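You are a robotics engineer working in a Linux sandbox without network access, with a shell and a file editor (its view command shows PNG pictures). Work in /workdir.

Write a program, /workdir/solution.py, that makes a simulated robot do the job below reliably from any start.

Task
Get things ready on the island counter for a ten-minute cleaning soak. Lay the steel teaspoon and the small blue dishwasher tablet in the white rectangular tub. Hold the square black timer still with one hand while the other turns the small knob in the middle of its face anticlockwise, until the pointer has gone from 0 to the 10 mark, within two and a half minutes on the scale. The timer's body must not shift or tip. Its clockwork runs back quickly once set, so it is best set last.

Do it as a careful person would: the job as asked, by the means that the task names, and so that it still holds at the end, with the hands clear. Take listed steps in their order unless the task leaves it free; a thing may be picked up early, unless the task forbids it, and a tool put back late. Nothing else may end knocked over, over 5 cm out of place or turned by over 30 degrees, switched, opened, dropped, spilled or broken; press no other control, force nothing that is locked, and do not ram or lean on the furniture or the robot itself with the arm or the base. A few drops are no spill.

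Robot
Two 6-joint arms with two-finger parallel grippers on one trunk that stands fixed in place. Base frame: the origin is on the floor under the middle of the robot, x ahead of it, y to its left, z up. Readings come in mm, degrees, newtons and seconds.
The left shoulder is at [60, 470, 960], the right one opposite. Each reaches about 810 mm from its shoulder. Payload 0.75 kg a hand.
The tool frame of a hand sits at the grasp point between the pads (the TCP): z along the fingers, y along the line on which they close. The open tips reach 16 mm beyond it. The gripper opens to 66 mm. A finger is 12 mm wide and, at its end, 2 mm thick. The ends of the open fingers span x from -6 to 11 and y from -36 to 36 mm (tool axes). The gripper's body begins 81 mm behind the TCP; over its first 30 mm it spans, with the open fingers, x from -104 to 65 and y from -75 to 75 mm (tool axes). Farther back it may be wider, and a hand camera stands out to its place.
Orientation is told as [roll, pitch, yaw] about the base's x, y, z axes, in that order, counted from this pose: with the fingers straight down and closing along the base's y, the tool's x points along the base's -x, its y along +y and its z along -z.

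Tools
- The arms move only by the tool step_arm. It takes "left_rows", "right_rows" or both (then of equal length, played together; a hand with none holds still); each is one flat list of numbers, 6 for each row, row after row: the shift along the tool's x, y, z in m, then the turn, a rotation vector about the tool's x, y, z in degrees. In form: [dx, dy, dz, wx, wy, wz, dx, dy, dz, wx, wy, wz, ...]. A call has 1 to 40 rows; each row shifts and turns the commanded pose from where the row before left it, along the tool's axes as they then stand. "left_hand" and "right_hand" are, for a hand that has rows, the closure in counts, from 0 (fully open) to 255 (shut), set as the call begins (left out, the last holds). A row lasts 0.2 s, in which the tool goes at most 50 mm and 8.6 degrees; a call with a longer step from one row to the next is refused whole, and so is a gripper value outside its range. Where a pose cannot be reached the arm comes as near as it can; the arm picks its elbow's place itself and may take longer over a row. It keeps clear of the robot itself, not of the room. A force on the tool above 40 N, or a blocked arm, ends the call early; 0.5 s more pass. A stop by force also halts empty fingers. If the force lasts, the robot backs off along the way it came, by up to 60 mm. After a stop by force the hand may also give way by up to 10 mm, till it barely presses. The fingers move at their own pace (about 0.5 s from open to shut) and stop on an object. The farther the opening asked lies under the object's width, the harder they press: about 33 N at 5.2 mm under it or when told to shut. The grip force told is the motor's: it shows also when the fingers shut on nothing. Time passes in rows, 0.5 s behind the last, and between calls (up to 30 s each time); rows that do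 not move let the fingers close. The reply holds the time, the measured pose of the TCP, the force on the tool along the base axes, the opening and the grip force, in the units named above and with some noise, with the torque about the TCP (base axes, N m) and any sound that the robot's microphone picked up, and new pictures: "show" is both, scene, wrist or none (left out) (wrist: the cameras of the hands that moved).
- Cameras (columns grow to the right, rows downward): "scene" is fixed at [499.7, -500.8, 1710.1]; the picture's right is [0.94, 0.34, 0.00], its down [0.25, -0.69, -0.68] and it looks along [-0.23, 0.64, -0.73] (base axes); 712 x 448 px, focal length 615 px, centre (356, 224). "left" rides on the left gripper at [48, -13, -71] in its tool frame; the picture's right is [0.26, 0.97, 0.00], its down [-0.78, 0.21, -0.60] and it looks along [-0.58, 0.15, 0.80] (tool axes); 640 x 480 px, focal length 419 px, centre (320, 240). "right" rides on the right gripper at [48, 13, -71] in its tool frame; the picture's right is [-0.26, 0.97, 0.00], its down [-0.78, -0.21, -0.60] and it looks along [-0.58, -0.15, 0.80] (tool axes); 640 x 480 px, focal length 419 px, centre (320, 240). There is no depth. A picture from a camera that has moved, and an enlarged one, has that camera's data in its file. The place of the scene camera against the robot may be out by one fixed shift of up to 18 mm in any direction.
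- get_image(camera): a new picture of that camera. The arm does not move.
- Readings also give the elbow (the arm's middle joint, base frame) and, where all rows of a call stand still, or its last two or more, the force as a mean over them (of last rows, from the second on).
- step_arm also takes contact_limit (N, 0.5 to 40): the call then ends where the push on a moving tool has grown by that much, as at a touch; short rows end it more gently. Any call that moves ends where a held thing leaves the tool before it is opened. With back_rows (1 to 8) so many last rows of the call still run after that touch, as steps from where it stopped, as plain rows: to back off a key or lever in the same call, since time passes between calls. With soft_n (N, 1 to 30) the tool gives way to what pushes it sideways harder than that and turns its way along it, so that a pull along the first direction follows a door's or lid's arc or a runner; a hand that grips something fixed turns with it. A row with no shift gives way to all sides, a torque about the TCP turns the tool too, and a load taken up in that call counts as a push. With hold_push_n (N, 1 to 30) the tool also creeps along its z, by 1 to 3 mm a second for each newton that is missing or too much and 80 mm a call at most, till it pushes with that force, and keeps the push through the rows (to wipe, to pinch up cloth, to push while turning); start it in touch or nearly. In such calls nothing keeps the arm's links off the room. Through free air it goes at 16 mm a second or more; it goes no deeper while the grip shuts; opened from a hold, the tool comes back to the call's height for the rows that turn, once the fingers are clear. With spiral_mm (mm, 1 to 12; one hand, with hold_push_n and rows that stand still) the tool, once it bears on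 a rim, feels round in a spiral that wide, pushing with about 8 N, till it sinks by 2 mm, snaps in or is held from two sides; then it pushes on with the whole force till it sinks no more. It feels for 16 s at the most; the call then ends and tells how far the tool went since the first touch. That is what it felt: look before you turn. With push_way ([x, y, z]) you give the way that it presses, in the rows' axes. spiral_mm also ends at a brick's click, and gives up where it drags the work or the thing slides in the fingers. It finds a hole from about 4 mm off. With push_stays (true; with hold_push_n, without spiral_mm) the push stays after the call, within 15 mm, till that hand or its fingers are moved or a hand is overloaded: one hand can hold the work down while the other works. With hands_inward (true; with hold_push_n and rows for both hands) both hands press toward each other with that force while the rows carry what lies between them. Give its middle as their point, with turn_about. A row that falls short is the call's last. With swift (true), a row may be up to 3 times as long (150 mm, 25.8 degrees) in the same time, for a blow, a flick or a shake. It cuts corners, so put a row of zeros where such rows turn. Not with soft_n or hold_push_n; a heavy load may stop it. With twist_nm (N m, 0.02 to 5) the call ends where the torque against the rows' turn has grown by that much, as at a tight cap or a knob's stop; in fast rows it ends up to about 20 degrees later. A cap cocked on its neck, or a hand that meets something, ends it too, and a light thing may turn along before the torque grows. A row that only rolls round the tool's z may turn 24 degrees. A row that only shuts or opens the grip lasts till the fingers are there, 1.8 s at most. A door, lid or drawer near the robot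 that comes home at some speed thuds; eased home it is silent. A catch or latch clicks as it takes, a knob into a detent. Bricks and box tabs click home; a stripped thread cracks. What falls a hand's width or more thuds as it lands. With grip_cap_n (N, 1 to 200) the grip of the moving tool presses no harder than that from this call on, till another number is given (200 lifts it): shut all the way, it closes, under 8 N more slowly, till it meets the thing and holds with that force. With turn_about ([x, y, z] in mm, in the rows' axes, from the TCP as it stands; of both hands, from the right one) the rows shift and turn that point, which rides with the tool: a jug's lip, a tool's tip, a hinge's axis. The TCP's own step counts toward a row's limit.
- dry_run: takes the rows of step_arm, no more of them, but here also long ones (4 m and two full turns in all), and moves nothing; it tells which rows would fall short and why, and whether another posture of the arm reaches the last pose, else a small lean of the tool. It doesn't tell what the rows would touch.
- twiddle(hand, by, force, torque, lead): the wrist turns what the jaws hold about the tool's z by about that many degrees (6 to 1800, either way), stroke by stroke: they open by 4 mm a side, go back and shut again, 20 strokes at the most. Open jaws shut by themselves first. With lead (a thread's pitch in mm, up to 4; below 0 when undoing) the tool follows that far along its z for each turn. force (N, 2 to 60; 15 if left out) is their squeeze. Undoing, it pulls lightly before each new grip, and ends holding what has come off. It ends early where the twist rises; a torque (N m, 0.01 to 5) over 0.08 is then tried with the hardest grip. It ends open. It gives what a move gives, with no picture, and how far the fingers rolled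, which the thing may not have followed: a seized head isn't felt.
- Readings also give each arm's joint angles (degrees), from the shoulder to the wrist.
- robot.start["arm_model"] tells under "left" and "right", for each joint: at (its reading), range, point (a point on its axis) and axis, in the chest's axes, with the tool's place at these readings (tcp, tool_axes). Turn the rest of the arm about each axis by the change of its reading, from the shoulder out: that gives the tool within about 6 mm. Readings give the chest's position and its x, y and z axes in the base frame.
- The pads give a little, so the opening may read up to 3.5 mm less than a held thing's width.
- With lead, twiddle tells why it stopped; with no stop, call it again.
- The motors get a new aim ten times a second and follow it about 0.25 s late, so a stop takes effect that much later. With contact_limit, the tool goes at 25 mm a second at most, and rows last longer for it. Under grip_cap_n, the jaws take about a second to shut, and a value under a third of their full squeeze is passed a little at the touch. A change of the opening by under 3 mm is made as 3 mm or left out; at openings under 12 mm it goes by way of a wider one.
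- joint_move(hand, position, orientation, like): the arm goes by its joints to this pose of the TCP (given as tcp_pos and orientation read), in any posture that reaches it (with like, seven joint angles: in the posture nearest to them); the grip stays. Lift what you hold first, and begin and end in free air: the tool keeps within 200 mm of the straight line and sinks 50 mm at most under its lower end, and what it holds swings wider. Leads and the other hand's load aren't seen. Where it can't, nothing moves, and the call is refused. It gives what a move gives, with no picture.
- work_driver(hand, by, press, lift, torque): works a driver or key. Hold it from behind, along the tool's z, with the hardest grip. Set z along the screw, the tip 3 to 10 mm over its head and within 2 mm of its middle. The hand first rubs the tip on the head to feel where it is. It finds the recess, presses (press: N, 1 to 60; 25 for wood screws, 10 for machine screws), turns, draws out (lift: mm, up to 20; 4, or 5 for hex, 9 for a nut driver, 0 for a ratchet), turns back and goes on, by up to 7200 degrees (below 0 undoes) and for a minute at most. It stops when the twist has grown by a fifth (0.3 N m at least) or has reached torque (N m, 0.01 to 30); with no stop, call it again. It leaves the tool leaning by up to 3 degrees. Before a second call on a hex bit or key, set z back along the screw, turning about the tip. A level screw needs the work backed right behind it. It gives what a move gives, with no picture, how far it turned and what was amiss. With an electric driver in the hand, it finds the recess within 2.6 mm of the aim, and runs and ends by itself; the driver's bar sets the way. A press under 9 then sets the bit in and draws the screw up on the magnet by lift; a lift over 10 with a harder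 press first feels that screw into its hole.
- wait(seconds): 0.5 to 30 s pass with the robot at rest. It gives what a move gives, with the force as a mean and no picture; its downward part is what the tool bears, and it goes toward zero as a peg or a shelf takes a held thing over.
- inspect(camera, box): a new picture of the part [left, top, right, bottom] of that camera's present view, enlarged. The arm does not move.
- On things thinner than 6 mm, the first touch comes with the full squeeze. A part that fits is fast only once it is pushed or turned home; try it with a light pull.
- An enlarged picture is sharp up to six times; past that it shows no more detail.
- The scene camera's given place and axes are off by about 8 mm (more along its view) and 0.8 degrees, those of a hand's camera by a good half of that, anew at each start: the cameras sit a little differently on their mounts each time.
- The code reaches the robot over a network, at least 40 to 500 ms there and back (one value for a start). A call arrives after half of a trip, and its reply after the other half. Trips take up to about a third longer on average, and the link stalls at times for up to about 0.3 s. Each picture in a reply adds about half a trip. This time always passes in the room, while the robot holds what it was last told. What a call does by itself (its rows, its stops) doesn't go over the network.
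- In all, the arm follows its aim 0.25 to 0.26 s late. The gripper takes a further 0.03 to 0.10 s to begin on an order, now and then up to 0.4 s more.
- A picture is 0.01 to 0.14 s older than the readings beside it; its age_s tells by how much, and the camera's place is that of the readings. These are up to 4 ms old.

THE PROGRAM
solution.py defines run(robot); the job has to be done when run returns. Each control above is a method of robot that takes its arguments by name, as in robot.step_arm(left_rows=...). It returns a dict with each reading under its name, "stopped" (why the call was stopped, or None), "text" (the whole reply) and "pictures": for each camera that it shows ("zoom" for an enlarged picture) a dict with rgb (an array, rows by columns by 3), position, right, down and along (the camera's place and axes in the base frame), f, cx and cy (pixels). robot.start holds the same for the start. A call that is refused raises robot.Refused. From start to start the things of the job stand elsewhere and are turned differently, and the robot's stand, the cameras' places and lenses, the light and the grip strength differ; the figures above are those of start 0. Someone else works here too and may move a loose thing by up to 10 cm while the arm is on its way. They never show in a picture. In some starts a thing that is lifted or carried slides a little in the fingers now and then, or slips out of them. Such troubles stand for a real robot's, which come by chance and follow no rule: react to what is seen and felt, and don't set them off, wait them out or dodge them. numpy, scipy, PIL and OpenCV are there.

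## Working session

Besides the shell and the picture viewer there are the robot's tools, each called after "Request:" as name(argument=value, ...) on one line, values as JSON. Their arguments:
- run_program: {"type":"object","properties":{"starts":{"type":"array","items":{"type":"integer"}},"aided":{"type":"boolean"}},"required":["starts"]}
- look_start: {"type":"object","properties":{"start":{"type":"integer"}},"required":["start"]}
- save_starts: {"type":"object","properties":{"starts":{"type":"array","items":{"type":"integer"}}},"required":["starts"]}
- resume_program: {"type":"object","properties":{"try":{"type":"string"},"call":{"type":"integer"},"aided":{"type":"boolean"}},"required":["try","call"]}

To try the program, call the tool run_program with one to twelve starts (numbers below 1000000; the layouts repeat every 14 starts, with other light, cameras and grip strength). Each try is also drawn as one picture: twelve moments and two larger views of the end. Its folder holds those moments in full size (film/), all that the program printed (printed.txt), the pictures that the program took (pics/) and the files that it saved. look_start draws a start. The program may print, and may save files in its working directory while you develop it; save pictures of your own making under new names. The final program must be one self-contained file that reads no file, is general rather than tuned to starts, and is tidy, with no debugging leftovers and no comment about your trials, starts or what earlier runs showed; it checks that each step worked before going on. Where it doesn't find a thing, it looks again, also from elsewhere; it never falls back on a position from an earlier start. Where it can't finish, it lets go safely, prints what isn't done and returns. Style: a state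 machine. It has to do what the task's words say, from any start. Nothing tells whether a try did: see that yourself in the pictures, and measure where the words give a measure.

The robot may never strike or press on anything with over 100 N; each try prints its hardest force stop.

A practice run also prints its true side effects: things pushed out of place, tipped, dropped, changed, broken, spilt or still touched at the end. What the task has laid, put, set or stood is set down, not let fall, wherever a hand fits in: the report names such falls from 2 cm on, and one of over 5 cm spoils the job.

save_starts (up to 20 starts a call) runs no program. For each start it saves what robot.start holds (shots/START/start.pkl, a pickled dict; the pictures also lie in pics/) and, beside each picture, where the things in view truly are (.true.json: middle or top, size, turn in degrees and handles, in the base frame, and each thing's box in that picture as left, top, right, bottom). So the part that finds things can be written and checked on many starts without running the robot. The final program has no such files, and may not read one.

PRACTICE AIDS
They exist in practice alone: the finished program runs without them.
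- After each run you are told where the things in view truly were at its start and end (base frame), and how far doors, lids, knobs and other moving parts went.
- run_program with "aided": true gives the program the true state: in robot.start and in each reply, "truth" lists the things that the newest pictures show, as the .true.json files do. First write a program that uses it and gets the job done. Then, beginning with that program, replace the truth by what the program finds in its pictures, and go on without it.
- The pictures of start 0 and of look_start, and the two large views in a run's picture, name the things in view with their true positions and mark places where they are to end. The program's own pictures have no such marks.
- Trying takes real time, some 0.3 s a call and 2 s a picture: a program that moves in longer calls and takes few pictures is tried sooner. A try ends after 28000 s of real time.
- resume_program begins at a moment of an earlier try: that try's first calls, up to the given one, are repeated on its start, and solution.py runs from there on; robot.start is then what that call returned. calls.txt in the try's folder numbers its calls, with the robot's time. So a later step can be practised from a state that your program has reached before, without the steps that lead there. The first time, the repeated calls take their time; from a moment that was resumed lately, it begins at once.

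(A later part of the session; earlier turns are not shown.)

```bash
cd /workdir && cat -n src/p5* 
```

```text
     1	
     2	
     3	# ------------------------------------------------------------------------------------ planning
     4	
     5	JOINT_LOW = np.array([-100, -50, 28, -168, 10, -168])
     6	JOINT_HIGH = np.array([110, 66, 150, 168, 120, 168])
     7	EASY, INFEASIBLE = 15.0, 100.0  # costs below which no better plan is sought, and from which none is carried out
     8	FAR = 40.0  # gaps wider than this are all the same to a plan
     9	
    10	
    11	@functools.cache
    12	def finger_balls(opening):
    13	    """Both fingers as balls (x, y, z, radius) in the tool's frame; the first ten lie at the tips."""
    14	    balls = []
    15	    for z in np.linspace(FINGER_TIP, -70, 11):
    16	        back = np.interp(-z, [-FINGER_TIP, 52, 58, 76], [-3, -28, -20, -19])
    17	        front = np.interp(-z, [-FINGER_TIP, 38, 50, 58, 76], [7, 18, 27, 22, 19])
    18	        inner = opening / 2 + np.interp(-z, [-FINGER_TIP, 56], [0, 7])
    19	        outer = opening / 2 + np.interp(-z, [-FINGER_TIP, 35, 50], [2, 25, 28])
    20	        section = (back, inner), (front, inner), (back, outer), ((back + front) / 2, outer), (front, outer)
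    21	        balls += [[x, side * y, z, np.interp(-z, [0, 60], [0, 2])] for side in (-1, 1) for x, y in section]
    22	    return np.array(balls)
    23	
    24	
    25	@functools.cache
    26	def body_balls(hand):
    27	    """The gripper's rail, the camera, the motor block and the wrist."""
    28	    y = -14 * SIDE[hand]
    29	    return np.vstack([box_balls([-15, -70, -96], [12, 70, -78], 18, 7), box_balls([30, y - 8, -92], [61, y + 8, -76], 16, 6),
    30	                      box_balls([-98, -16, -130], [-30, 16, -102], 23, 12), [[0, 0, z, 44] for z in (-135, -165, -200)]])
    31	
    32	
    33	def hand_balls(hand, opening):
    34	    return np.vstack([finger_balls(round(opening)), body_balls(hand)])
    35	
    36	
    37	def link_balls(hand, joints, tool):
    38	    """Four balls on the upper arm and seven on the forearm."""
    39	    elbow, wrist = elbow_place(hand, joints), tool[..., :3, 3] - HAND * tool[..., :3, 2]
    40	    centres = [SHOULDER[hand] + (elbow - SHOULDER[hand]) * part for part in (0.6, 0.75, 0.9, 1)]
    41	    centres = np.stack(centres + [elbow + (wrist - elbow) * part for part in np.arange(1, 8) / 8], -2)
    42	    return np.concatenate([centres, np.full(centres.shape[:-1] + (1,), 45.0)], -1)
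    43	
    44	
    45	def moved_balls(pose, balls):
    46	    centres = carry(pose, balls[:, :3])
    47	    return np.concatenate([centres, np.broadcast_to(balls[:, 3:], centres.shape[:-1] + (1,))], -1)
    48	
    49	
    50	def arm_balls(hand, joints, tool, in_hand):
    51	    return np.concatenate([moved_balls(tool, in_hand), link_balls(hand, joints, tool)], -2)
    52	
    53	
    54	def shortfall(value, wanted):
    55	    return np.maximum(wanted - value, 0)
    56	
    57	
    58	def gap_cost(gap, wanted=10.0, least=4.0):
    59	    return shortfall(gap, wanted) ** 2 / wanted + 30 * shortfall(gap, least)
    60	
    61	
    62	def posture_cost(joints):
    63	    """The cost of sequences of postures (..., k, 6): stretched, singular, beyond a limit or jumping."""
    64	    beyond = (shortfall(joints, JOINT_LOW) + shortfall(JOINT_HIGH, joints)).sum(-1)
    65	    block = np.maximum(np.cos(np.radians(joints[..., 5] - 180)), 0) ** 0.25  # the motor block faces the forearm
    66	    beyond += shortfall(JOINT_HIGH[4] - 28 * block, joints[..., 4])
    67	    cost = (shortfall(joints[..., 2], 50) ** 2 / 50 + shortfall(joints[..., 4], 30) ** 2 / 50
    68	            + (shortfall(140, np.abs(joints[..., [3, 5]])) ** 2).sum(-1) / 400 + (joints[..., 3] / 120) ** 2
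    69	            + 20 * beyond)
    70	    return cost.max(-1) + 2 * INFEASIBLE * (np.abs(np.diff(joints, axis=-2)) > 70).any((-1, -2))
    71	
    72	
    73	def evolve(cheap_cost, dear_cost, low, high, rng, seed=None, size=60, rounds=60):
    74	    """Differential evolution; the dear part of the cost is reckoned only where it can matter."""
    75	    low, high = np.asarray(low, float), np.asarray(high, float)
    76	    pool = rng.uniform(low, high, (60 * size, len(low)))
    77	    if seed is not None:
    78	        near = seed + (high - low) * rng.normal(size=(2 * size, len(low))) * np.linspace(0, 0.08, 2 * size)[:, None]
    79	        pool = np.vstack([np.clip(near, low, high), pool[:10 * size]])
    80	    costs = cheap_cost(pool)
    81	    chosen = np.argsort(costs)[:6 * size]
    82	    pool, costs = pool[chosen], costs[chosen] + dear_cost(pool[chosen])
    83	    chosen = np.argsort(costs)[:size]
    84	    pool, costs = pool[chosen], costs[chosen]
    85	    for done in range(rounds):
    86	        if costs.min() < 0.5 + 4 * done / rounds or (done > 20 and costs.min() > 8 * INFEASIBLE):
    87	            break
    88	        leaders = pool[rng.choice(np.argsort(costs)[:size // 5], size)]
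    89	        pull, stir = rng.uniform(0, 1, (2, size, 1))
    90	        trials = pool + (pull > 0.5) * (leaders - pool) + stir ** 2 * (rng.permutation(pool) - rng.permutation(pool))
    91	        trials = np.clip(np.where(rng.random(pool.shape) < 0.85, trials, pool), low, high)
    92	        trial_costs = cheap_cost(trials)
    93	        hopeful = trial_costs < costs
    94	        if hopeful.any():
    95	            trial_costs[hopeful] += dear_cost(trials[hopeful])
    96	        better = trial_costs < costs
    97	        pool[better], costs[better] = trials[better], trial_costs[better]
    98	    return pool[costs.argmin()], costs.min()
    99	
   100	
   101	# A leg is a short motion near a thing: tool poses, the fingers' opening, the things that the hand need not keep
   102	# clear of meanwhile, the points that its camera should see from the first pose, and the extra berth for the timer.
   103	Leg = namedtuple("Leg", "poses opening ignored watched berth", defaults=((), None, 6.0))
   104	# A family of motions: motion(planner, *choices) gives their legs and what speaks against them.
   105	Family = namedtuple("Family", "motion low high size rounds")
   106	Plan = namedtuple("Plan", "cost hand legs family choice")
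   107	
   108	
   109	class Planner:
   110	    """Plans one arm's motions among the things and some balls that stand for the other arm."""
   111	
   112	    def __init__(self, belief, hand, balls, rng):
   113	        self.belief, self.hand, self.balls, self.rng = belief, hand, balls, rng
   114	        self.tree = cKDTree(balls[:, :3])
   115	
   116	    def thing_gaps(self, cloud, ignored=(), berth=6.0):
   117	        """The least gap between clouds of balls (..., n, 4) and the things."""
   118	        balls = cloud.reshape(-1, 4)
   119	        gaps, lows = np.full(len(balls), FAR), balls[:, 2] - balls[:, 3] - COUNTER
   120	        for name, shape in self.belief.shape.items():
   121	            if name not in ignored:
   122	                pose = self.belief.pose(name)
   123	                near = np.flatnonzero(lows < shape.balls[:, 2].max() + FAR)
   124	                near = near[length(balls[near, :2] - pose[:2, 3]) < length(shape.balls[:, :2]).max() + FAR + balls[near, 3]]
   125	                gap = shape.gap(carry(undo(pose), balls[near, :3])) - balls[near, 3] - berth * (name == "timer")
   126	                gaps[near] = np.minimum(gaps[near], gap)
   127	        return gaps.reshape(cloud.shape[:-1]).min(-1)
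   128	
   129	    def gaps(self, joints, tool, in_hand, ignored=(), berth=6.0):
   130	        """The arm's least gaps: to the things, the counter and the trunk, and to the other arm."""
   131	        balls = arm_balls(self.hand, joints, tool, in_hand)
   132	        heights = balls[..., 2] - balls[..., 3] - COUNTER
   133	        heights[..., :len(in_hand)] += np.interp(in_hand[:, 2], [-30, 5], [0, 12])  # the tips may touch down
   134	        room = np.minimum(heights, balls[..., 0] - balls[..., 3] + 100).min(-1)
   135	        some = np.concatenate([balls[..., :-14:3, :], balls[..., -14:, :]], -2)  # all the large ones
   136	        distance, nearest = self.tree.query(some[..., :3], distance_upper_bound=FAR + 90)
   137	        apart = (distance - some[..., 3] - np.r_[self.balls[:, 3], 0][nearest]).min(-1)
   138	        return np.minimum(room, self.thing_gaps(balls, ignored, berth)), np.minimum(apart, FAR)
   139	
   140	    def framing_cost(self, leg):
   141	        """How far the watched points lie outside the part of the picture above the fingers."""
   142	        seen = carry(undo(leg.poses[:, 0] @ self.belief.mount(self.hand)), leg.watched)
   143	        across, down = np.moveaxis(seen[..., :2] / np.maximum(seen[..., 2:], 5), -1, 0)
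   144	        outside = shortfall(0.55, np.abs(across)) + shortfall(down, -0.4) + shortfall(0.15, down)
   145	        return np.minimum(100 * outside.mean(-1), 30)
   146	
   147	    def hiding_cost(self, leg):
   148	        """How deep the lines of sight to the watched points cut through other things."""
   149	        eye = (leg.poses[:, 0] @ self.belief.mount(self.hand))[:, None, None, :3, 3]
   150	        rays = leg.watched[:, :, None] + (eye - leg.watched[:, :, None]) * np.linspace(0.1, 0.9, 17)[:, None]
   151	        gaps = self.thing_gaps(np.concatenate([rays, 0 * rays[..., :1]], -1), leg.ignored, 0)
   152	        return np.minimum(shortfall(gaps, 6) ** 2, 30).mean(-1)
   153	
   154	    def cheap_cost(self, family, choices):
   155	        legs, cost = family.motion(self, *choices.T)
   156	        postures = [self.belief.joints(self.hand, leg.poses) for leg in legs]
   157	        for leg, joints in zip(legs, postures):
   158	            cost = cost + posture_cost(joints) + (0 if leg.watched is None else self.framing_cost(leg))
   159	        return cost + (length(postures[-1][:, 0] - postures[0][:, 0]) / 70) ** 2
   160	
   161	    def dear_cost(self, family, choices):
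   162	        cost = 0
   163	        for leg in family.motion(self, *choices.T)[0]:
   164	            room, apart = self.gaps(self.belief.joints(self.hand, leg.poses), leg.poses,
   165	                                    hand_balls(self.hand, leg.opening), leg.ignored, leg.berth)
   166	            cost = cost + gap_cost(room.min(-1)) + gap_cost(apart.min(-1), 35, 18) / 3
   167	            cost = cost + (0 if leg.watched is None else self.hiding_cost(leg))
   168	        return cost
   169	
   170	    def plan(self, family, choice):
   171	        cost = self.cheap_cost(family, choice[None]) + self.dear_cost(family, choice[None])
   172	        legs = [leg._replace(poses=leg.poses[0]) for leg in family.motion(self, *choice[:, None])[0]]
   173	        return Plan(cost[0], self.hand, legs, family, choice)
   174	
   175	    def best(self, family, seed=None, searches=3):
   176	        """The best motion of a family; the search is repeated while it comes out neither easy nor hopeless."""
   177	        costs = functools.partial(self.cheap_cost, family), functools.partial(self.dear_cost, family)
   178	        found = []
   179	        while not found or (len(found) < searches and EASY < min(cost for _, cost in found) < 3 * INFEASIBLE):
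   180	            found.append(evolve(*costs, family.low, family.high, self.rng, seed, family.size, family.rounds))
   181	        return self.plan(family, min(found, key=lambda entry: entry[1])[0])
   182	
   183	    def revised(self, plan):
   184	        """The same plan for what is known now; if that has made it worse, a better one near it."""
   185	        same = self.plan(plan.family, plan.choice)
   186	        if same.cost < plan.cost + 5:
   187	            return same._replace(cost=min(same.cost, plan.cost))
   188	        return self.best(plan.family, plan.choice, 1)
   189	
   190	    def swept(self, plan):
   191	        """The balls that this arm passes through in a plan."""
   192	        return np.vstack([arm_balls(self.hand, self.belief.joints(self.hand, leg.poses), leg.poses,
   193	                                    hand_balls(self.hand, leg.opening)).reshape(-1, 4) for leg in plan.legs])
   194	
   195	    def route(self, start, goal, in_hand, loaded=False):
   196	        """A way through free air as a list of postures, or None. With a load it stays low over the counter."""
   197	        parts = np.linspace(0, 1, 11)[1:, None]
   198	        ends = np.array([start, goal])
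   199	        end_tools = self.belief.tool(self.hand, ends)
   200	        end_gaps = np.minimum(*self.gaps(ends, end_tools, in_hand))
   201	
   202	        def ways(choices):
   203	            vias = start + (goal - start) * np.array([[1 / 3], [2 / 3]]) + choices.reshape(-1, 2, 6)
   204	            corners = np.concatenate([np.broadcast_to(start, vias[:, :1].shape), vias,
   205	                                      np.broadcast_to(goal, vias[:, :1].shape)], 1)
   206	            return (corners[:, :-1, None] + np.diff(corners, axis=1)[:, :, None] * parts).reshape(len(vias), -1, 6)
   207	
   208	        def cheap_cost(choices):
   209	            joints = ways(choices)
   210	            places = self.belief.tool(self.hand, joints)[..., :3, 3]
   211	            beyond = (shortfall(joints, np.minimum(JOINT_LOW, ends.min(0)))
   212	                      + shortfall(np.maximum(JOINT_HIGH, ends.max(0)), joints)).sum(-1).max(-1)
   213	            detour = length(np.diff(places, axis=1)).sum(1) - length(places[:, -1] - places[:, 0])
   214	            cost = 20 * beyond + (choices ** 2).sum(1) / 1500 + detour / 100
   215	            if loaded:
   216	                inside = min(self.belief.inside_counter(end_tools[:, :3, 3]).min(), 50)
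   217	                cost += (shortfall(end_tools[:, 2, 3].max(), places[..., 2]) / 15
   218	                         + shortfall(self.belief.inside_counter(places), inside) / 4).mean(1)
   219	            return cost
   220	
   221	        def dear_cost(choices):
   222	            joints = ways(choices)
   223	            tools = self.belief.tool(self.hand, joints)
   224	            gaps = np.minimum(*self.gaps(joints, tools, in_hand))
   225	            gone = length(tools[..., None, :3, 3] - end_tools[:, :3, 3]) + length(joints[..., None, :] - ends)
   226	            wanted = np.minimum((end_gaps + 0.25 * gone).min(-1), 30)
   227	            return (shortfall(gaps, wanted) ** 2 / 10
   228	                    + 20 * shortfall(gaps, np.minimum(0.6 * wanted, wanted) - 1)).max(-1)
   229	
   230	        choice = np.zeros(12)
   231	        cost = dear_cost(choice[None])[0] + loaded * cheap_cost(choice[None])[0]
   232	        for room in ((25, 20, 25, 30, 30, 20), (50, 40, 50, 60, 50, 40), (60, 50, 60, 90, 60, 60)):
   233	            if cost > (25 if choice.any() else 2):
   234	                reach = np.tile(room, 2)
   235	                choice, cost = evolve(cheap_cost, dear_cost, -reach, reach, self.rng, choice, size=30, rounds=30)
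   236	        return ways(choice[None])[0] if cost < INFEASIBLE else None
   237	
   238	
   239	# ------------------------------------------------------------------------- families of motions
   240	
   241	def bearing(hand, points):
   242	    """The horizontal direction from a shoulder to some points."""
   243	    away = points - SHOULDER[hand]
   244	    return np.degrees(np.arctan2(away[..., 1], away[..., 0]))
   245	
   246	
   247	def lowering(hand, pose, point, lean, tilt, height):
   248	    """Poses from above down to `pose`; higher up they lean towards the shoulder about `point`."""
   249	    way, parts = unit((SHOULDER[hand] - point) * [1, 1, 0]), np.array([1, 0.7, 0.35, 0])[:, None, None]
   250	    turns = turn_matrix((np.cross(Z, way) * tilt[:, None] * parts).reshape(-1, 3)).reshape(4, -1, 3, 3)
   251	    raised = frame(turns, point + (Z + way * lean[:, None]) * height * parts) @ frame(origin=-point)
   252	    return np.swapaxes(raised @ pose, 0, 1)
   253	
   254	
   255	def in_tub(planner, name, a, b):
   256	    """A site to set things down at gives, for two choices from -1 to 1, a point and what speaks against it."""
   257	    return carry(planner.belief.pose("tub"), np.column_stack([70 * a, 42 * b, TUB_WALL + 0 * a])), 0
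   258	
   259	
   260	def on_counter(taker):
   261	    """A free site on the counter, well within the reach of the hand that is to take the thing from there."""
   262	    def site(planner, name, a, b):
   263	        points = np.column_stack([500 + 220 * a, 300 * b, COUNTER + 0 * a])
   264	        room = planner.thing_gaps(moved_balls(frame(origin=points), np.array([[0, 0, 30, 30], [0, 0, 160, 75]])), [name])
   265	        return points, (gap_cost(planner.belief.inside_counter(points), 60, 40) + gap_cost(room, FAR, -FAR) / 2
   266	                        + (shortfall(560, length(points - SHOULDER[taker])) / 40) ** 2)
   267	
   268	    return site
   269	
   270	
   271	def transferring(name, shape, site, with_pick=True, grasp=None):
   272	    """Pick a small thing up and set it down at a site; `grasp` holds the first four choices if they are settled."""
   273	    most_roll, quarter_turn, wide, narrow = (12, 180, 30, 16) if name == "spoon" else (5, 90, 52, 43)
   274	
   275	    def motion(planner, along, quarter, pitch, roll, pick_lean, pick_tilt, a, b, heading, tip_x, tip_y, fall, lean, tilt):
   276	        x, height = (np.interp(along, np.linspace(-1, 1, len(shape.spine)), values) for values in shape.spine.T)
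   277	        hand, point, yaw = planner.hand, shift(x, 0, height), 90 * quarter // quarter_turn * quarter_turn
   278	        clear = 1 + 5 * np.abs(np.sin(np.radians(pitch))) + narrow / 2 * np.abs(np.sin(np.radians(roll)))
   279	        depth = (height - clear) / np.cos(np.radians(pitch))
   280	        tool = (point @ spin("z", yaw) @ spin("x", roll) @ spin("y", pitch) @ POINTING_DOWN
   281	                @ shift(-2, 0, np.minimum(depth, 14) - FINGER_TIP))
   282	        floor, cost = site(planner, name, a, b)
   283	        laid = point @ spin("z", bearing(hand, floor) + heading) @ spin("x", tip_x) @ spin("y", tip_y)
   284	        laid = laid @ spin("z", -yaw) @ undo(point)
   285	        lowest = np.minimum((carry(laid, shape.balls[:, :3])[..., 2] - shape.balls[:, 3]).min(-1),
   286	                            carry(laid @ tool, finger_balls(narrow)[:10, :3])[..., 2].min(-1))
   287	        laid = frame(origin=floor + Z * (fall - lowest)[:, None]) @ laid
   288	        put = lowering(hand, laid, (laid @ point)[:, :3, 3], lean, tilt, 88)
   289	        legs = [Leg(put @ tool[:, None], narrow, [name])]
   290	        cost = (cost + gap_cost(planner.thing_gaps(moved_balls(put, shape.balls), [name]).min(-1), 17, 9)
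   291	                + (pitch / 35) ** 2 + (roll / most_roll) ** 2 + along ** 2 + ((fall - lowest) / 5) ** 2
   292	                + (tip_x ** 2 + tip_y ** 2) / 15 ** 2 + (pick_tilt ** 2 + tilt ** 2) / 30 ** 2
   293	                + (pick_lean ** 2 + lean ** 2) / 2 + 1.5 * (yaw % 180 > 0))
   294	        if with_pick:
   295	            start = planner.belief.pose(name)
   296	            pinched = (start @ point)[:, :3, 3]
   297	            pick = lowering(hand, start, pinched, pick_lean, pick_tilt, 70)
   298	            legs.insert(0, Leg(pick @ tool[:, None], wide, [name], pinched[:, None]))
   299	            tips = carry(undo(start) @ legs[0].poses[:, 2:], finger_balls(wide)[:10, :3])
   300	            passing = shape.gap(np.linspace(tips[:, 0], tips[:, 1], 6, axis=1)).min((1, 2))
   301	            cost = (cost + gap_cost(planner.thing_gaps(moved_balls(pick[:, :3], shape.balls), [name]).min(-1), 6, 0)
   302	                    + gap_cost(passing, 8, 3))
   303	        return legs, cost
   304	
   305	    low = np.array([-1, 0, -55, -most_roll, -0.8, -15, -1, -1, -200, -25, -25, 0, 0, 0], float)
   306	    high = np.array([1, 3.99, 55, most_roll, 1.2, 25, 1, 1, 200, 25, 25, 15, 1, 25], float)
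   307	    if grasp is not None:
   308	        low[:4] = high[:4] = grasp
   309	    return Family(motion, low, high, 100, 120)
   310	
   311	
   312	def sliding(goal, slack):
   313	    """Pinch the tub's wall and slide the tub to a place, or to within `slack` mm of it."""
   314	    def motion(planner, wall, along, flip, pitch, roll, lean, back, dx, dy, yaw):
   315	        belief, long = planner.belief, wall // 1 % 2
   316	        start, end = belief.place("tub"), goal + np.column_stack([dx, dy, yaw])
   317	        end[:, 2] += start[2] - goal[2] + wrap(goal[2] - start[2], 180)
   318	        places = start + (end - start)[:, None] * np.array([0, 0.35, 0.7, 1])[:, None]
   319	        tubs = lying(places)
   320	        point = spin("z", wall // 1 * 90 - 90) @ shift(along * (47 + 30 * long), 63 + 30 * (1 - long), TUB[2] - 13)
   321	        tool = point @ spin("z", flip // 1 * 180) @ spin("x", roll) @ spin("y", pitch) @ POINTING_DOWN @ shift(-2, 0, -8)
   322	        pinched = (tubs @ point[:, None])[..., :3, 3]
   323	        down, up = (lowering(planner.hand, tubs[:, k] @ tool, pinched[:, k], way, 0 * way, 55) for k, way in ((0, lean), (3, back)))
   324	        moving = ["tub", *belief.contents()]
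   325	        gaps = planner.thing_gaps(moved_balls(tubs, belief.shape["tub"].balls), moving)
   326	        room = planner.thing_gaps(moved_balls(tubs[:, 3], belief.shape["tub"].balls), moving + ["timer"])
   327	        rising = carry(undo(tubs[:, 3, None]) @ up, finger_balls(30)[:60, :3])
   328	        cost = ((dx ** 2 + dy ** 2) / 12 ** 2 + (yaw / 8) ** 2 + (pitch / 35) ** 2 + (roll / 4) ** 2 + along ** 2
   329	                + (lean ** 2 + back ** 2) / 2 + gap_cost((gaps + shortfall(gaps[:, :1], 12) * [1, 1, 0.7, 0.3]).min(-1))
   330	                + gap_cost(belief.inside_counter(end) + shortfall(belief.inside_counter(start), 55), 55, 48)
   331	                + gap_cost(tub_gap(rising.reshape(-1, 3)).reshape(len(end), -1).min(-1), 8) + gap_cost(room, FAR, 0) / 3)
   332	        return [Leg(down, 30), Leg(tubs[:, 1:] @ tool[:, None], 30, moving), Leg(up, 30, moving)], cost
   333	
   334	    off = slack * np.array([1, 1, 0.45])
   335	    return Family(motion, [0, -1, 0, -55, -8, 0, 0, *-off], [3.99, 1, 1.99, 55, 8, 1, 1, *off], 60, 50)
   336	
   337	
   338	def timer_between(poses):
   339	    """The stretch of the tool's y that the timer fills between the pads, and how far the pads are off its faces."""
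   340	    pads = carry(poses, np.array([[x, 0, z] for x in (-3, 7) for z in np.linspace(FINGER_TIP, -15, 14)]))
   341	    way, bevel = poses[:, None, :3, 1], TIMER_BEVEL
   342	    ends = [(face - pads[..., 2]) / way[..., 2] for face in (-bevel, bevel - TIMER_DEPTH)]
   343	    first, last = (box_gap((pads + way * end[..., None])[..., :2], 98 - bevel, TIMER_CORNER - bevel) for end in ends)
   344	    crossing = ends[0] + (ends[1] - ends[0]) * first / (first - last + 1e-9)
   345	    ends = np.array([np.where(first < 0, ends[0], crossing), np.where(last < 0, ends[1], crossing)])
   346	    inside = (first < 0) | (last < 0)
   347	    return (np.where(inside, ends, 99).min((0, 2)) - bevel, np.where(inside, ends, -99).max((0, 2)) + bevel,
   348	            np.maximum(first.min(1), last.min(1)))
   349	
   350	
   351	def rim_pinch(planner, around, skew, tilt, flip, lean):
   352	    """Pinch the timer's rim from both faces."""
   353	    turn, dial = np.radians(around), planner.belief.pose("timer") @ DIAL
   354	    radius = 98 / (np.abs(np.cos(turn)) ** 6.5 + np.abs(np.sin(turn)) ** 6.5) ** (1 / 6.5)
   355	    grip = (spin("z", around) @ shift(0, radius - 12 - 20 * np.abs(np.tan(np.radians(tilt))), -DIAL[0, 3])
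   356	            @ spin("z", skew) @ spin("x", 90 + tilt) @ spin("z", flip // 1 * 180) @ shift(-2, 0, 8 - FINGER_TIP))
   357	    low, high, off = timer_between(grip)
   358	    poses = (dial @ grip @ shift(y=(low + high) / 2))[:, None] @ shift(z=[-70, -40, -20, 0])
   359	    poses[:, 0, :3, 3] += lean[:, None] * unit(SHOULDER[planner.hand] - poses[:, 0, :3, 3])
   360	    cost = (skew / 30) ** 2 + (tilt / 6) ** 2 + np.cos(turn) + 1 + (lean / 30) ** 2 + 5 * shortfall(-4, off)
   361	    return [Leg(poses, FULL_OPENING, berth=0)], cost
   362	
   363	
   364	def top_press(planner, along, heading, slope, roll, lean):
   365	    """Bring the fingertips just over the timer's top, to bear on it. This reaches farther than a pinch."""
   366	    top = carry(planner.belief.pose("timer"), np.column_stack([0 * along, along, TIMER_SIDE + 0 * along]))
   367	    turn = spin("z", bearing(planner.hand, top) + heading) @ spin("y", 90 + slope) @ spin("z", roll)
   368	    tips = carry(turn, finger_balls(12)[:10, :3])
   369	    touch = frame(origin=top - np.column_stack([tips[..., :2].mean(1), tips[..., 2].min(1)])) @ turn
   370	    poses = lowering(planner.hand, shift(z=HOVER) @ touch, top, lean, 0 * lean, 50)
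   371	    cost = 40 + (along / 40) ** 2 + (heading / 40) ** 2 + ((90 - slope) / 30) ** 2 + 5 * np.sin(np.radians(roll)) ** 2
   372	    return [Leg(poses, 12, berth=0)], cost
   373	
   374	
   375	HOVER = 7.0
   376	RIM_PINCH = Family(rim_pinch, [-125, -55, -28, 0, 0], [125, 55, 28, 1.99, 45], 60, 30)
   377	TOP_PRESS = Family(top_press, [-62, -60, 8, -200, 0], [62, 60, 90, 200, 1], 60, 30)
   378	
   379	
   380	def scale_points(angles):
   381	    """Points just off the timer's face, in the dial's frame, over the pointer as it stands at these angles."""
   382	    return pointer_points(angles, [33])[:, 0] + 5 * Z
   383	
   384	
   385	def turning(stroke):
   386	    """Pinch the knob across its axis and swing the hand about that axis.
   387	
   388	    The first three poses lead to the knob, from one that shows the pointer."""
   389	    def motion(planner, around, slant, nod):
   390	        dial, mount = planner.belief.pose("timer") @ DIAL, camera_mount(planner.hand)
   391	        grip = spin("z", around) @ shift(z=14.5) @ spin("y", slant) @ POINTING_DOWN @ shift(-2, 0, 8 - FINGER_TIP)
   392	        back = unit(Z - 1.5 * grip[:, :3, 2])
   393	        near = frame(origin=25 * back) @ grip
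   394	        camera = frame(origin=60 * back) @ grip @ mount @ spin("x", nod)
   395	        far = camera @ undo(mount)
   396	        steps = [(0, far), (0, near), *((part, grip) for part in np.linspace(0, 1, 5)),
   397	                 (1, near), (1, far), (0.5, far), (0.5, near)]
   398	        poses = np.stack([spin("z", stroke * part) @ pose for part, pose in steps], 1)
   399	        watched = np.broadcast_to(carry(dial, scale_points([0, 35, 70])), (len(grip), 3, 3))
   400	        cost = (slant / 40) ** 2 + (nod / 25) ** 2 + 20 * shortfall(unit(camera[:, :3, 3])[:, 2], 0.5)
   401	        return [Leg(dial @ poses, 46, (), watched, 0)], cost
   402	
   403	    return Family(motion, [-200, -78, -10], [200, 78, 35], 60, 30)
   404	
   405	
   406	def viewing(points, distance, height, tried=(), facing=np.eye(3)):
   407	    """Look at some points from about this distance, no lower than this, and from elsewhere than the places tried.
   408	
   409	    They show best from along the z of the axes `facing`."""
   410	    def motion(planner, azimuth, slope, away, roll, pan, tilt):
   411	        middle = points.mean(0)
   412	        camera = (frame(facing, middle) @ spin("z", bearing(planner.hand, middle) + azimuth) @ spin("y", 180 - slope)
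   413	                  @ shift(z=-away * distance) @ spin("z", roll - azimuth - 90) @ spin("y", pan) @ spin("x", tilt))
   414	        tool = camera @ undo(planner.belief.mount(planner.hand))
   415	        cost = (slope / 35) ** 2 + ((away - 1) / 0.25) ** 2 + ((pan ** 2 + tilt ** 2) / 20 ** 2)
   416	        cost = cost + shortfall(tool[:, 2, 3], COUNTER + height) / 2
   417	        for place in tried:
   418	            cost = cost + shortfall(length(camera[:, :3, 3] - place), 0.6 * distance) / 5
   419	        return [Leg(tool[:, None], FULL_OPENING, (), np.broadcast_to(points, (len(tool),) + points.shape))], cost
   420	
   421	    return Family(motion, [-180, 0, 0.7, -200, -25, -20], [180, 60, 1.8, 200, 25, 15], 40, 25)
```

```bash
cd /workdir && cat src/p6* src/p7* 
```

```text
# ---------------------------------------------------------------------------------------- arms

SOFTNESS = np.array([0, 0.145, 0.33, 0.42, 0.65, 0.6])  # how far the joints give, in degrees for each N m
STRETCHED = 45.0  # the elbow's angle below which the force reading is mostly friction


class Halted(Exception):
    """A motion could not be made, or ended early."""


def torques(hand, joints, loads):
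    """The joints' torques (N m) under downward loads, given as (newtons, point of the tool or None for the elbow)."""
    nudged, energy = joints[..., None, :] + np.vstack([np.zeros(6), np.eye(6)]), 0
    for newtons, point in loads:
        place = elbow_place(hand, nudged) if point is None else (forward(hand, nudged) @ [*point, 1])
        energy = energy + newtons * place[..., 2] / 1000
    return (energy[..., :1] - energy[..., 1:]) / np.radians(1)


def sag_and_play(hand, joints):
    """A joint comes to rest within a band about its command: the band's middle and half its width."""
    torque = torques(hand, joints, [(8.14, None), (12.56, (-8, 0, -135))])
    return ([0, 0.3, -0.9, 0, -0.15, 0] + torque * SOFTNESS,
            [0.14, 0.4, 0.33, 0.18, 0.2, 0.19] + np.abs(torque) * [0, 0.1, 0, 0, 0, 0])


def closure(opening):
    return round(255 * (1 - opening / FULL_OPENING))


def stride(poses):
    """The lengths of the steps between tool poses, with turns counted as 5.5 mm a degree."""
    steps = undo(poses[:-1]) @ poses[1:]
    return np.maximum(length(steps[:, :3, 3]), 5.5 * length(turn_vector(steps)))


class Arms:
    """Moves the arms along lists of postures, making up for the sag and the play of their joints."""

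    def __init__(self, robot):
        self.robot, self.reading = robot, robot.start
        self.command = {hand: forward(hand, self.joints(hand)) for hand in SIDE}
        self.adrift = set(SIDE)  # hands whose commanded pose is known only roughly, as it is after a stop
        self.bias = {hand: np.zeros((3, 6)) for hand in SIDE}  # for joints that go down, stand, or go up

    def joints(self, hand):
        return np.delete(np.array(self.reading[f"{hand}_joint angles"], float), 2)

    def opening(self, hand):
        return float(self.reading[f"{hand}_opening"])

    def time(self):
        return float(self.reading["time_s"])

    def wait(self, seconds):
        self.reading = self.robot.wait(seconds=float(np.clip(seconds, 0.5, 30)))

    def centred(self, hand, joints):
        """The command that holds a posture without straining against the joints' friction."""
        return forward(hand, joints - sag_and_play(hand, joints)[0] + self.bias[hand][[0, 2]].mean(0))

    def note(self, commands):
        """Keep track of the commanded poses after a call; a stop sets them to about the measured ones."""
        for hand, pose in commands.items():
            self.command[hand] = forward(hand, self.joints(hand)) if self.reading["stopped"] else pose
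        if self.reading["stopped"]:
            self.adrift |= set(commands)
            raise Halted(self.reading["stopped"])

    def anchor(self, hand):
        """Give a hand that is adrift an absolute command, so that the rows that follow start from a known pose."""
        if hand in self.adrift:
            joints = self.joints(hand)
            pose = self.centred(hand, joints)
            angles = Rotation.from_matrix((pose @ POINTING_DOWN)[:3, :3]).as_euler("xyz", degrees=True)
            with contextlib.suppress(self.robot.Refused):
                self.reading = self.robot.joint_move(hand=hand, position=pose[:3, 3].tolist(),
                                                     orientation=angles.tolist(), like=np.insert(joints, 2, 0).tolist())
                self.adrift.remove(hand)
                self.note({hand: pose})

    def send(self, aims, **options):
        """Play lists of commanded poses, one list for each hand that moves."""
        count = max(len(poses) for poses in aims.values())
        aims = {hand: list(poses) + [poses[-1]] * (count - len(poses)) for hand, poses in aims.items()}
        for first in range(0, count, 40):
            parts, rows = {hand: poses[first:first + 40] for hand, poses in aims.items()}, {}
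            for hand, part in parts.items():
                steps = undo(np.array([self.command[hand], *part[:-1]])) @ part
                rows[f"{hand}_rows"] = np.hstack([steps[:, :3, 3] / 1000, turn_vector(steps)]).ravel().tolist()
            try:
                self.reading = self.robot.step_arm(**rows, **options)
            except self.robot.Refused as refusal:
                raise Halted(str(refusal)) from refusal
            self.note({hand: part[-1] for hand, part in parts.items()})

    def aims(self, hand, postures, pace):
        """Commanded poses that take an arm through some postures, and the way that each joint goes last."""
        postures = np.vstack([self.joints(hand), postures])
        postures = np.vstack([postures[:1], *(np.linspace(a, b, 7)[1:] for a, b in zip(postures, postures[1:]))])
        strides = np.maximum(stride(forward(hand, postures)), 4 * np.abs(np.diff(postures, axis=0)).max(1))
        gone = np.r_[0, np.cumsum(strides + 1e-6)]
        count = int(np.ceil(gone[-1] / pace)) + 1
        speeds = np.minimum(np.minimum(np.arange(1, count + 1) / 2, np.arange(count, 0, -1) / 3), 1)
        marks = np.r_[0, np.cumsum(speeds)] / speeds.sum() * gone[-1]
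        rows = np.column_stack([np.interp(marks, gone, angles) for angles in postures.T])
        ways = np.zeros((count + 1, 6))
        for k, step in enumerate(np.diff(rows, axis=0)):
            ways[k + 1] = np.clip(ways[k] + step / 0.06, -1, 1)
        middle, half = sag_and_play(hand, rows)
        bias = self.bias[hand][np.round(ways).astype(int) + 1, np.arange(6)]
        poses = forward(hand, rows - middle + half * ways + bias)[1:]
        poses = np.array([self.command[hand], *poses, poses[-1], poses[-1], self.centred(hand, rows[-1])])
        aims = [blend(a, b, np.linspace(0, 1, 2 + int(size / 46))[1:])
                for a, b, size in zip(poses, poses[1:], stride(poses))]
        return np.concatenate(aims), np.round(ways[-1]).astype(int)

    def follow(self, paths, pace=36, free=True, resumes=3, **options):
        """Go through postures at `pace` mm a row. In free air, what is missed at the end is learnt from."""
        planned = {hand: self.aims(hand, postures, pace) for hand, postures in paths.items()}
        try:
            self.send({hand: aims for hand, (aims, _) in planned.items()}, **options)
        except Halted as reason:  # in a stretched arm the joints' friction alone can read as too much force
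            if not (resumes and "force" in str(reason) and any(self.joints(hand)[2] < STRETCHED for hand in paths)):
                raise
            rest = {hand: way[length(way - self.joints(hand)).argmin():] for hand, way in paths.items()}
            self.follow(rest, 0.75 * pace, free, resumes - 1, **options)
            return
        for hand, (_, ways) in planned.items():
            missed = paths[hand][-1] - self.joints(hand)
            if free and np.abs(missed).max() > 6:
                raise Halted(f"the {hand} arm fell short")
            if free and np.abs(missed).max() < 1.8 and hand not in self.adrift:  # else it has not come to rest
                self.bias[hand][ways + 1, np.arange(6)] += 0.5 * np.clip(missed, -0.6, 0.6) * (ways != 0)
                self.bias[hand] = np.clip(self.bias[hand], -0.8, 0.8)

    def grip(self, hand, opening, force=200.0):
        """Move the fingers, and return the opening that they come to."""
        self.send({hand: [self.command[hand]]}, grip_cap_n=force, **{f"{hand}_hand": closure(opening)})
        return self.opening(hand)

    def picture(self, hand):
        self.send({hand: [self.command[hand]]}, show="wrist")
        return View(hand, self.reading["pictures"][hand], self.joints(hand), self.opening(hand))


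# -------------------------------------------------------------------------------------- skills

PARK = np.array([10.0, -5, 45, 0, 100, 0])
SURVEY = np.array([[40.0, -15, 65, -34, 113, -93], [21, -15, 82, 59, 51, 127],
                   [46, 10, 41, 12, 57, 135], [55, -9, 52, -7, 73, 147]])  # high postures that overlook the counter


class Worker:
    """Arms and eyes together: motions told in true poses, and looking."""

    def __init__(self, robot):
        self.arms, self.eyes = Arms(robot), Eyes()
        self.rng = np.random.default_rng(0)
        self.load = {}  # what a hand carries, as balls in its tool frame
        self.way_in = {}  # the leg by which a hand has come among the things

    @property
    def belief(self):
        return self.eyes.belief

    def tool(self, hand):
        return self.belief.tool(hand, self.arms.joints(hand))

    def in_hand(self, hand, opening=FULL_OPENING):
        """The hand and its load as balls, with the fingers no wider than now."""
        balls = hand_balls(hand, min(opening, self.arms.opening(hand)))
        return np.vstack([self.load[hand], balls]) if hand in self.load else balls

    def balls(self, hand, joints=None):
        joints = self.arms.joints(hand) if joints is None else joints
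        return arm_balls(hand, joints, self.belief.tool(hand, joints), self.in_hand(hand))

    def planner(self, hand, balls=None, belief=None):
        """A planner for this arm; unless balls are given for the other arm, that one is at work or will be parked."""
        if balls is None:
            balls = self.balls(OTHER[hand], None if OTHER[hand] in self.way_in else PARK)
        return Planner(belief or self.belief, hand, balls, self.rng)

    def best_plan(self, family, hands, enough, searches=3, belief=None):
        """The best plan of the first hand, unless that costs more than `enough` and the second has a better one."""
        plans = []
        for hand in hands:
            if not plans or plans[0].cost > enough:
                plans.append(self.planner(hand, belief=belief).best(family, searches=searches))
        return min(plans, key=lambda plan: plan.cost)

    def travel(self, hand, joints, opening=None):
        """Go to a posture through free air. Empty fingers narrow to `opening` on the way, or widen to it on arrival."""
        loaded, now = hand in self.load, self.arms.opening(hand)
        opening = now if loaded or opening is None else opening
        way = self.planner(hand, self.balls(OTHER[hand])).route(self.arms.joints(hand), joints,
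                                                                self.in_hand(hand, opening), loaded)
        if way is None:
            raise Halted(f"there is no free way for the {hand} arm")
        fingers = {f"{hand}_hand": closure(opening)} if opening < now - 2 else {}
        self.arms.follow({hand: way}, 25 if loaded else 36, **fingers)
        self.arms.anchor(hand)
        if opening > now + 2:
            self.arms.grip(hand, opening)

    def reach(self, hand, leg):
        self.travel(hand, self.belief.joints(hand, leg.poses[0]), leg.opening)

    def park(self, hand):
        if hand not in self.way_in and np.abs(self.arms.joints(hand) - PARK).max() > 3:
            self.travel(hand, PARK)

    def glide(self, hand, poses, pace=14, **options):
        """Go through some poses on straight lines."""
        poses = [self.tool(hand), *poses]
        poses = np.concatenate([blend(a, b, [0.25, 0.5, 0.75, 1]) for a, b in zip(poses, poses[1:])])
        self.arms.follow({hand: self.belief.joints(hand, poses)}, pace, **options)

    def miss(self, hand, pose):
        """How far the tool is off a pose, along that pose's axes."""
        return np.abs((undo(pose) @ self.tool(hand))[:3, 3])

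    def enter(self, hand, leg, tolerance):
        """Go along a leg, and correct the tool's place till it is about within a tolerance along each of its axes."""
        self.way_in[hand], goal = leg, leg.poses[-1]
        self.glide(hand, leg.poses[1:])
        for leniency in (1, 1.2, 1.5, 2):
            if (self.miss(hand, goal) < leniency * np.asarray(tolerance)).all() or self.miss(hand, goal).max() > 10:
                break
            self.glide(hand, [goal])
        if (self.miss(hand, goal) > 2 * np.asarray(tolerance) + 2).any():
            raise Halted(f"the {hand} hand does not get to its place")

    def pinch(self, hand, force, least, most):
        """Close the fingers, and make sure that they stop on something of the right width."""
        if not least <= self.arms.grip(hand, 0, force) <= most:
            raise Halted(f"the {hand} hand has missed its hold")

    def bear_down(self, hand, touch, force):
        """Aim the soft joints beyond a pose of touch so that they press straight down, and check that they do."""
        joints = self.belief.joints(hand, touch)
        beyond = joints + SOFTNESS * torques(hand, joints, [(force, (0, 0, FINGER_TIP))])
        self.arms.follow({hand: np.array([joints, beyond])}, 5, free=False)
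        if self.miss(hand, touch).max() > 7:
            raise Halted(f"the {hand} hand has missed its hold")

    def withdraw(self, hand, pace=16):
        """Let go, unless the hand carries something, and go back out by the way in."""
        if hand in self.way_in:
            leg = self.way_in.pop(hand)
            depth = length(leg.poses[:, :3, 3] - self.tool(hand)[:3, 3]).argmin()
            if hand not in self.load and self.arms.opening(hand) < leg.opening - 3:
                self.arms.grip(hand, leg.opening)
                depth = len(leg.poses) - 1
            self.glide(hand, self.tool(hand) @ undo(leg.poses[depth]) @ leg.poses[depth::-1], pace, free=False)

    def view(self, hand):
        view, other = self.arms.picture(hand), OTHER[hand]
        tool, corners = self.tool(other), np.vstack([np.eye(3), -np.eye(3)]) * 1.3
        links = link_balls(other, self.arms.joints(other), tool)
        parts = [links[:4], links[3:], moved_balls(tool, body_balls(other)),
                 moved_balls(tool, finger_balls(round(self.arms.opening(other))))]
        parts += [moved_balls(self.tool(holder), load) for holder, load in self.load.items()]
        view.blockers = [(part[:, None, :3] + part[:, None, 3:] * corners).reshape(-1, 3) for part in parts]
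        return view

    def survey(self, stray=0.0):
        """Pictures of the whole counter by both hands, the widest ones first; the postures may stray a little."""
        views = {}
        for hand in ("right", "left"):
            self.park(OTHER[hand])
            for k, joints in enumerate(SURVEY + self.rng.uniform(-stray, stray, SURVEY.shape) * [1, 0, 1, 2, 2, 4]):
                self.travel(hand, joints, FULL_OPENING)
                views[-k, hand] = self.view(hand)
        return [views[key] for key in sorted(views)]

    def peer(self, family, hands):
        """Take a picture with whichever of these hands has the best view of the family, if any has one."""
        plan = self.best_plan(family, hands, 6, 1)
        if plan.cost >= INFEASIBLE:
            return None
        self.park(OTHER[plan.hand])
        self.reach(plan.hand, plan.legs[0])
        return self.view(plan.hand)
```

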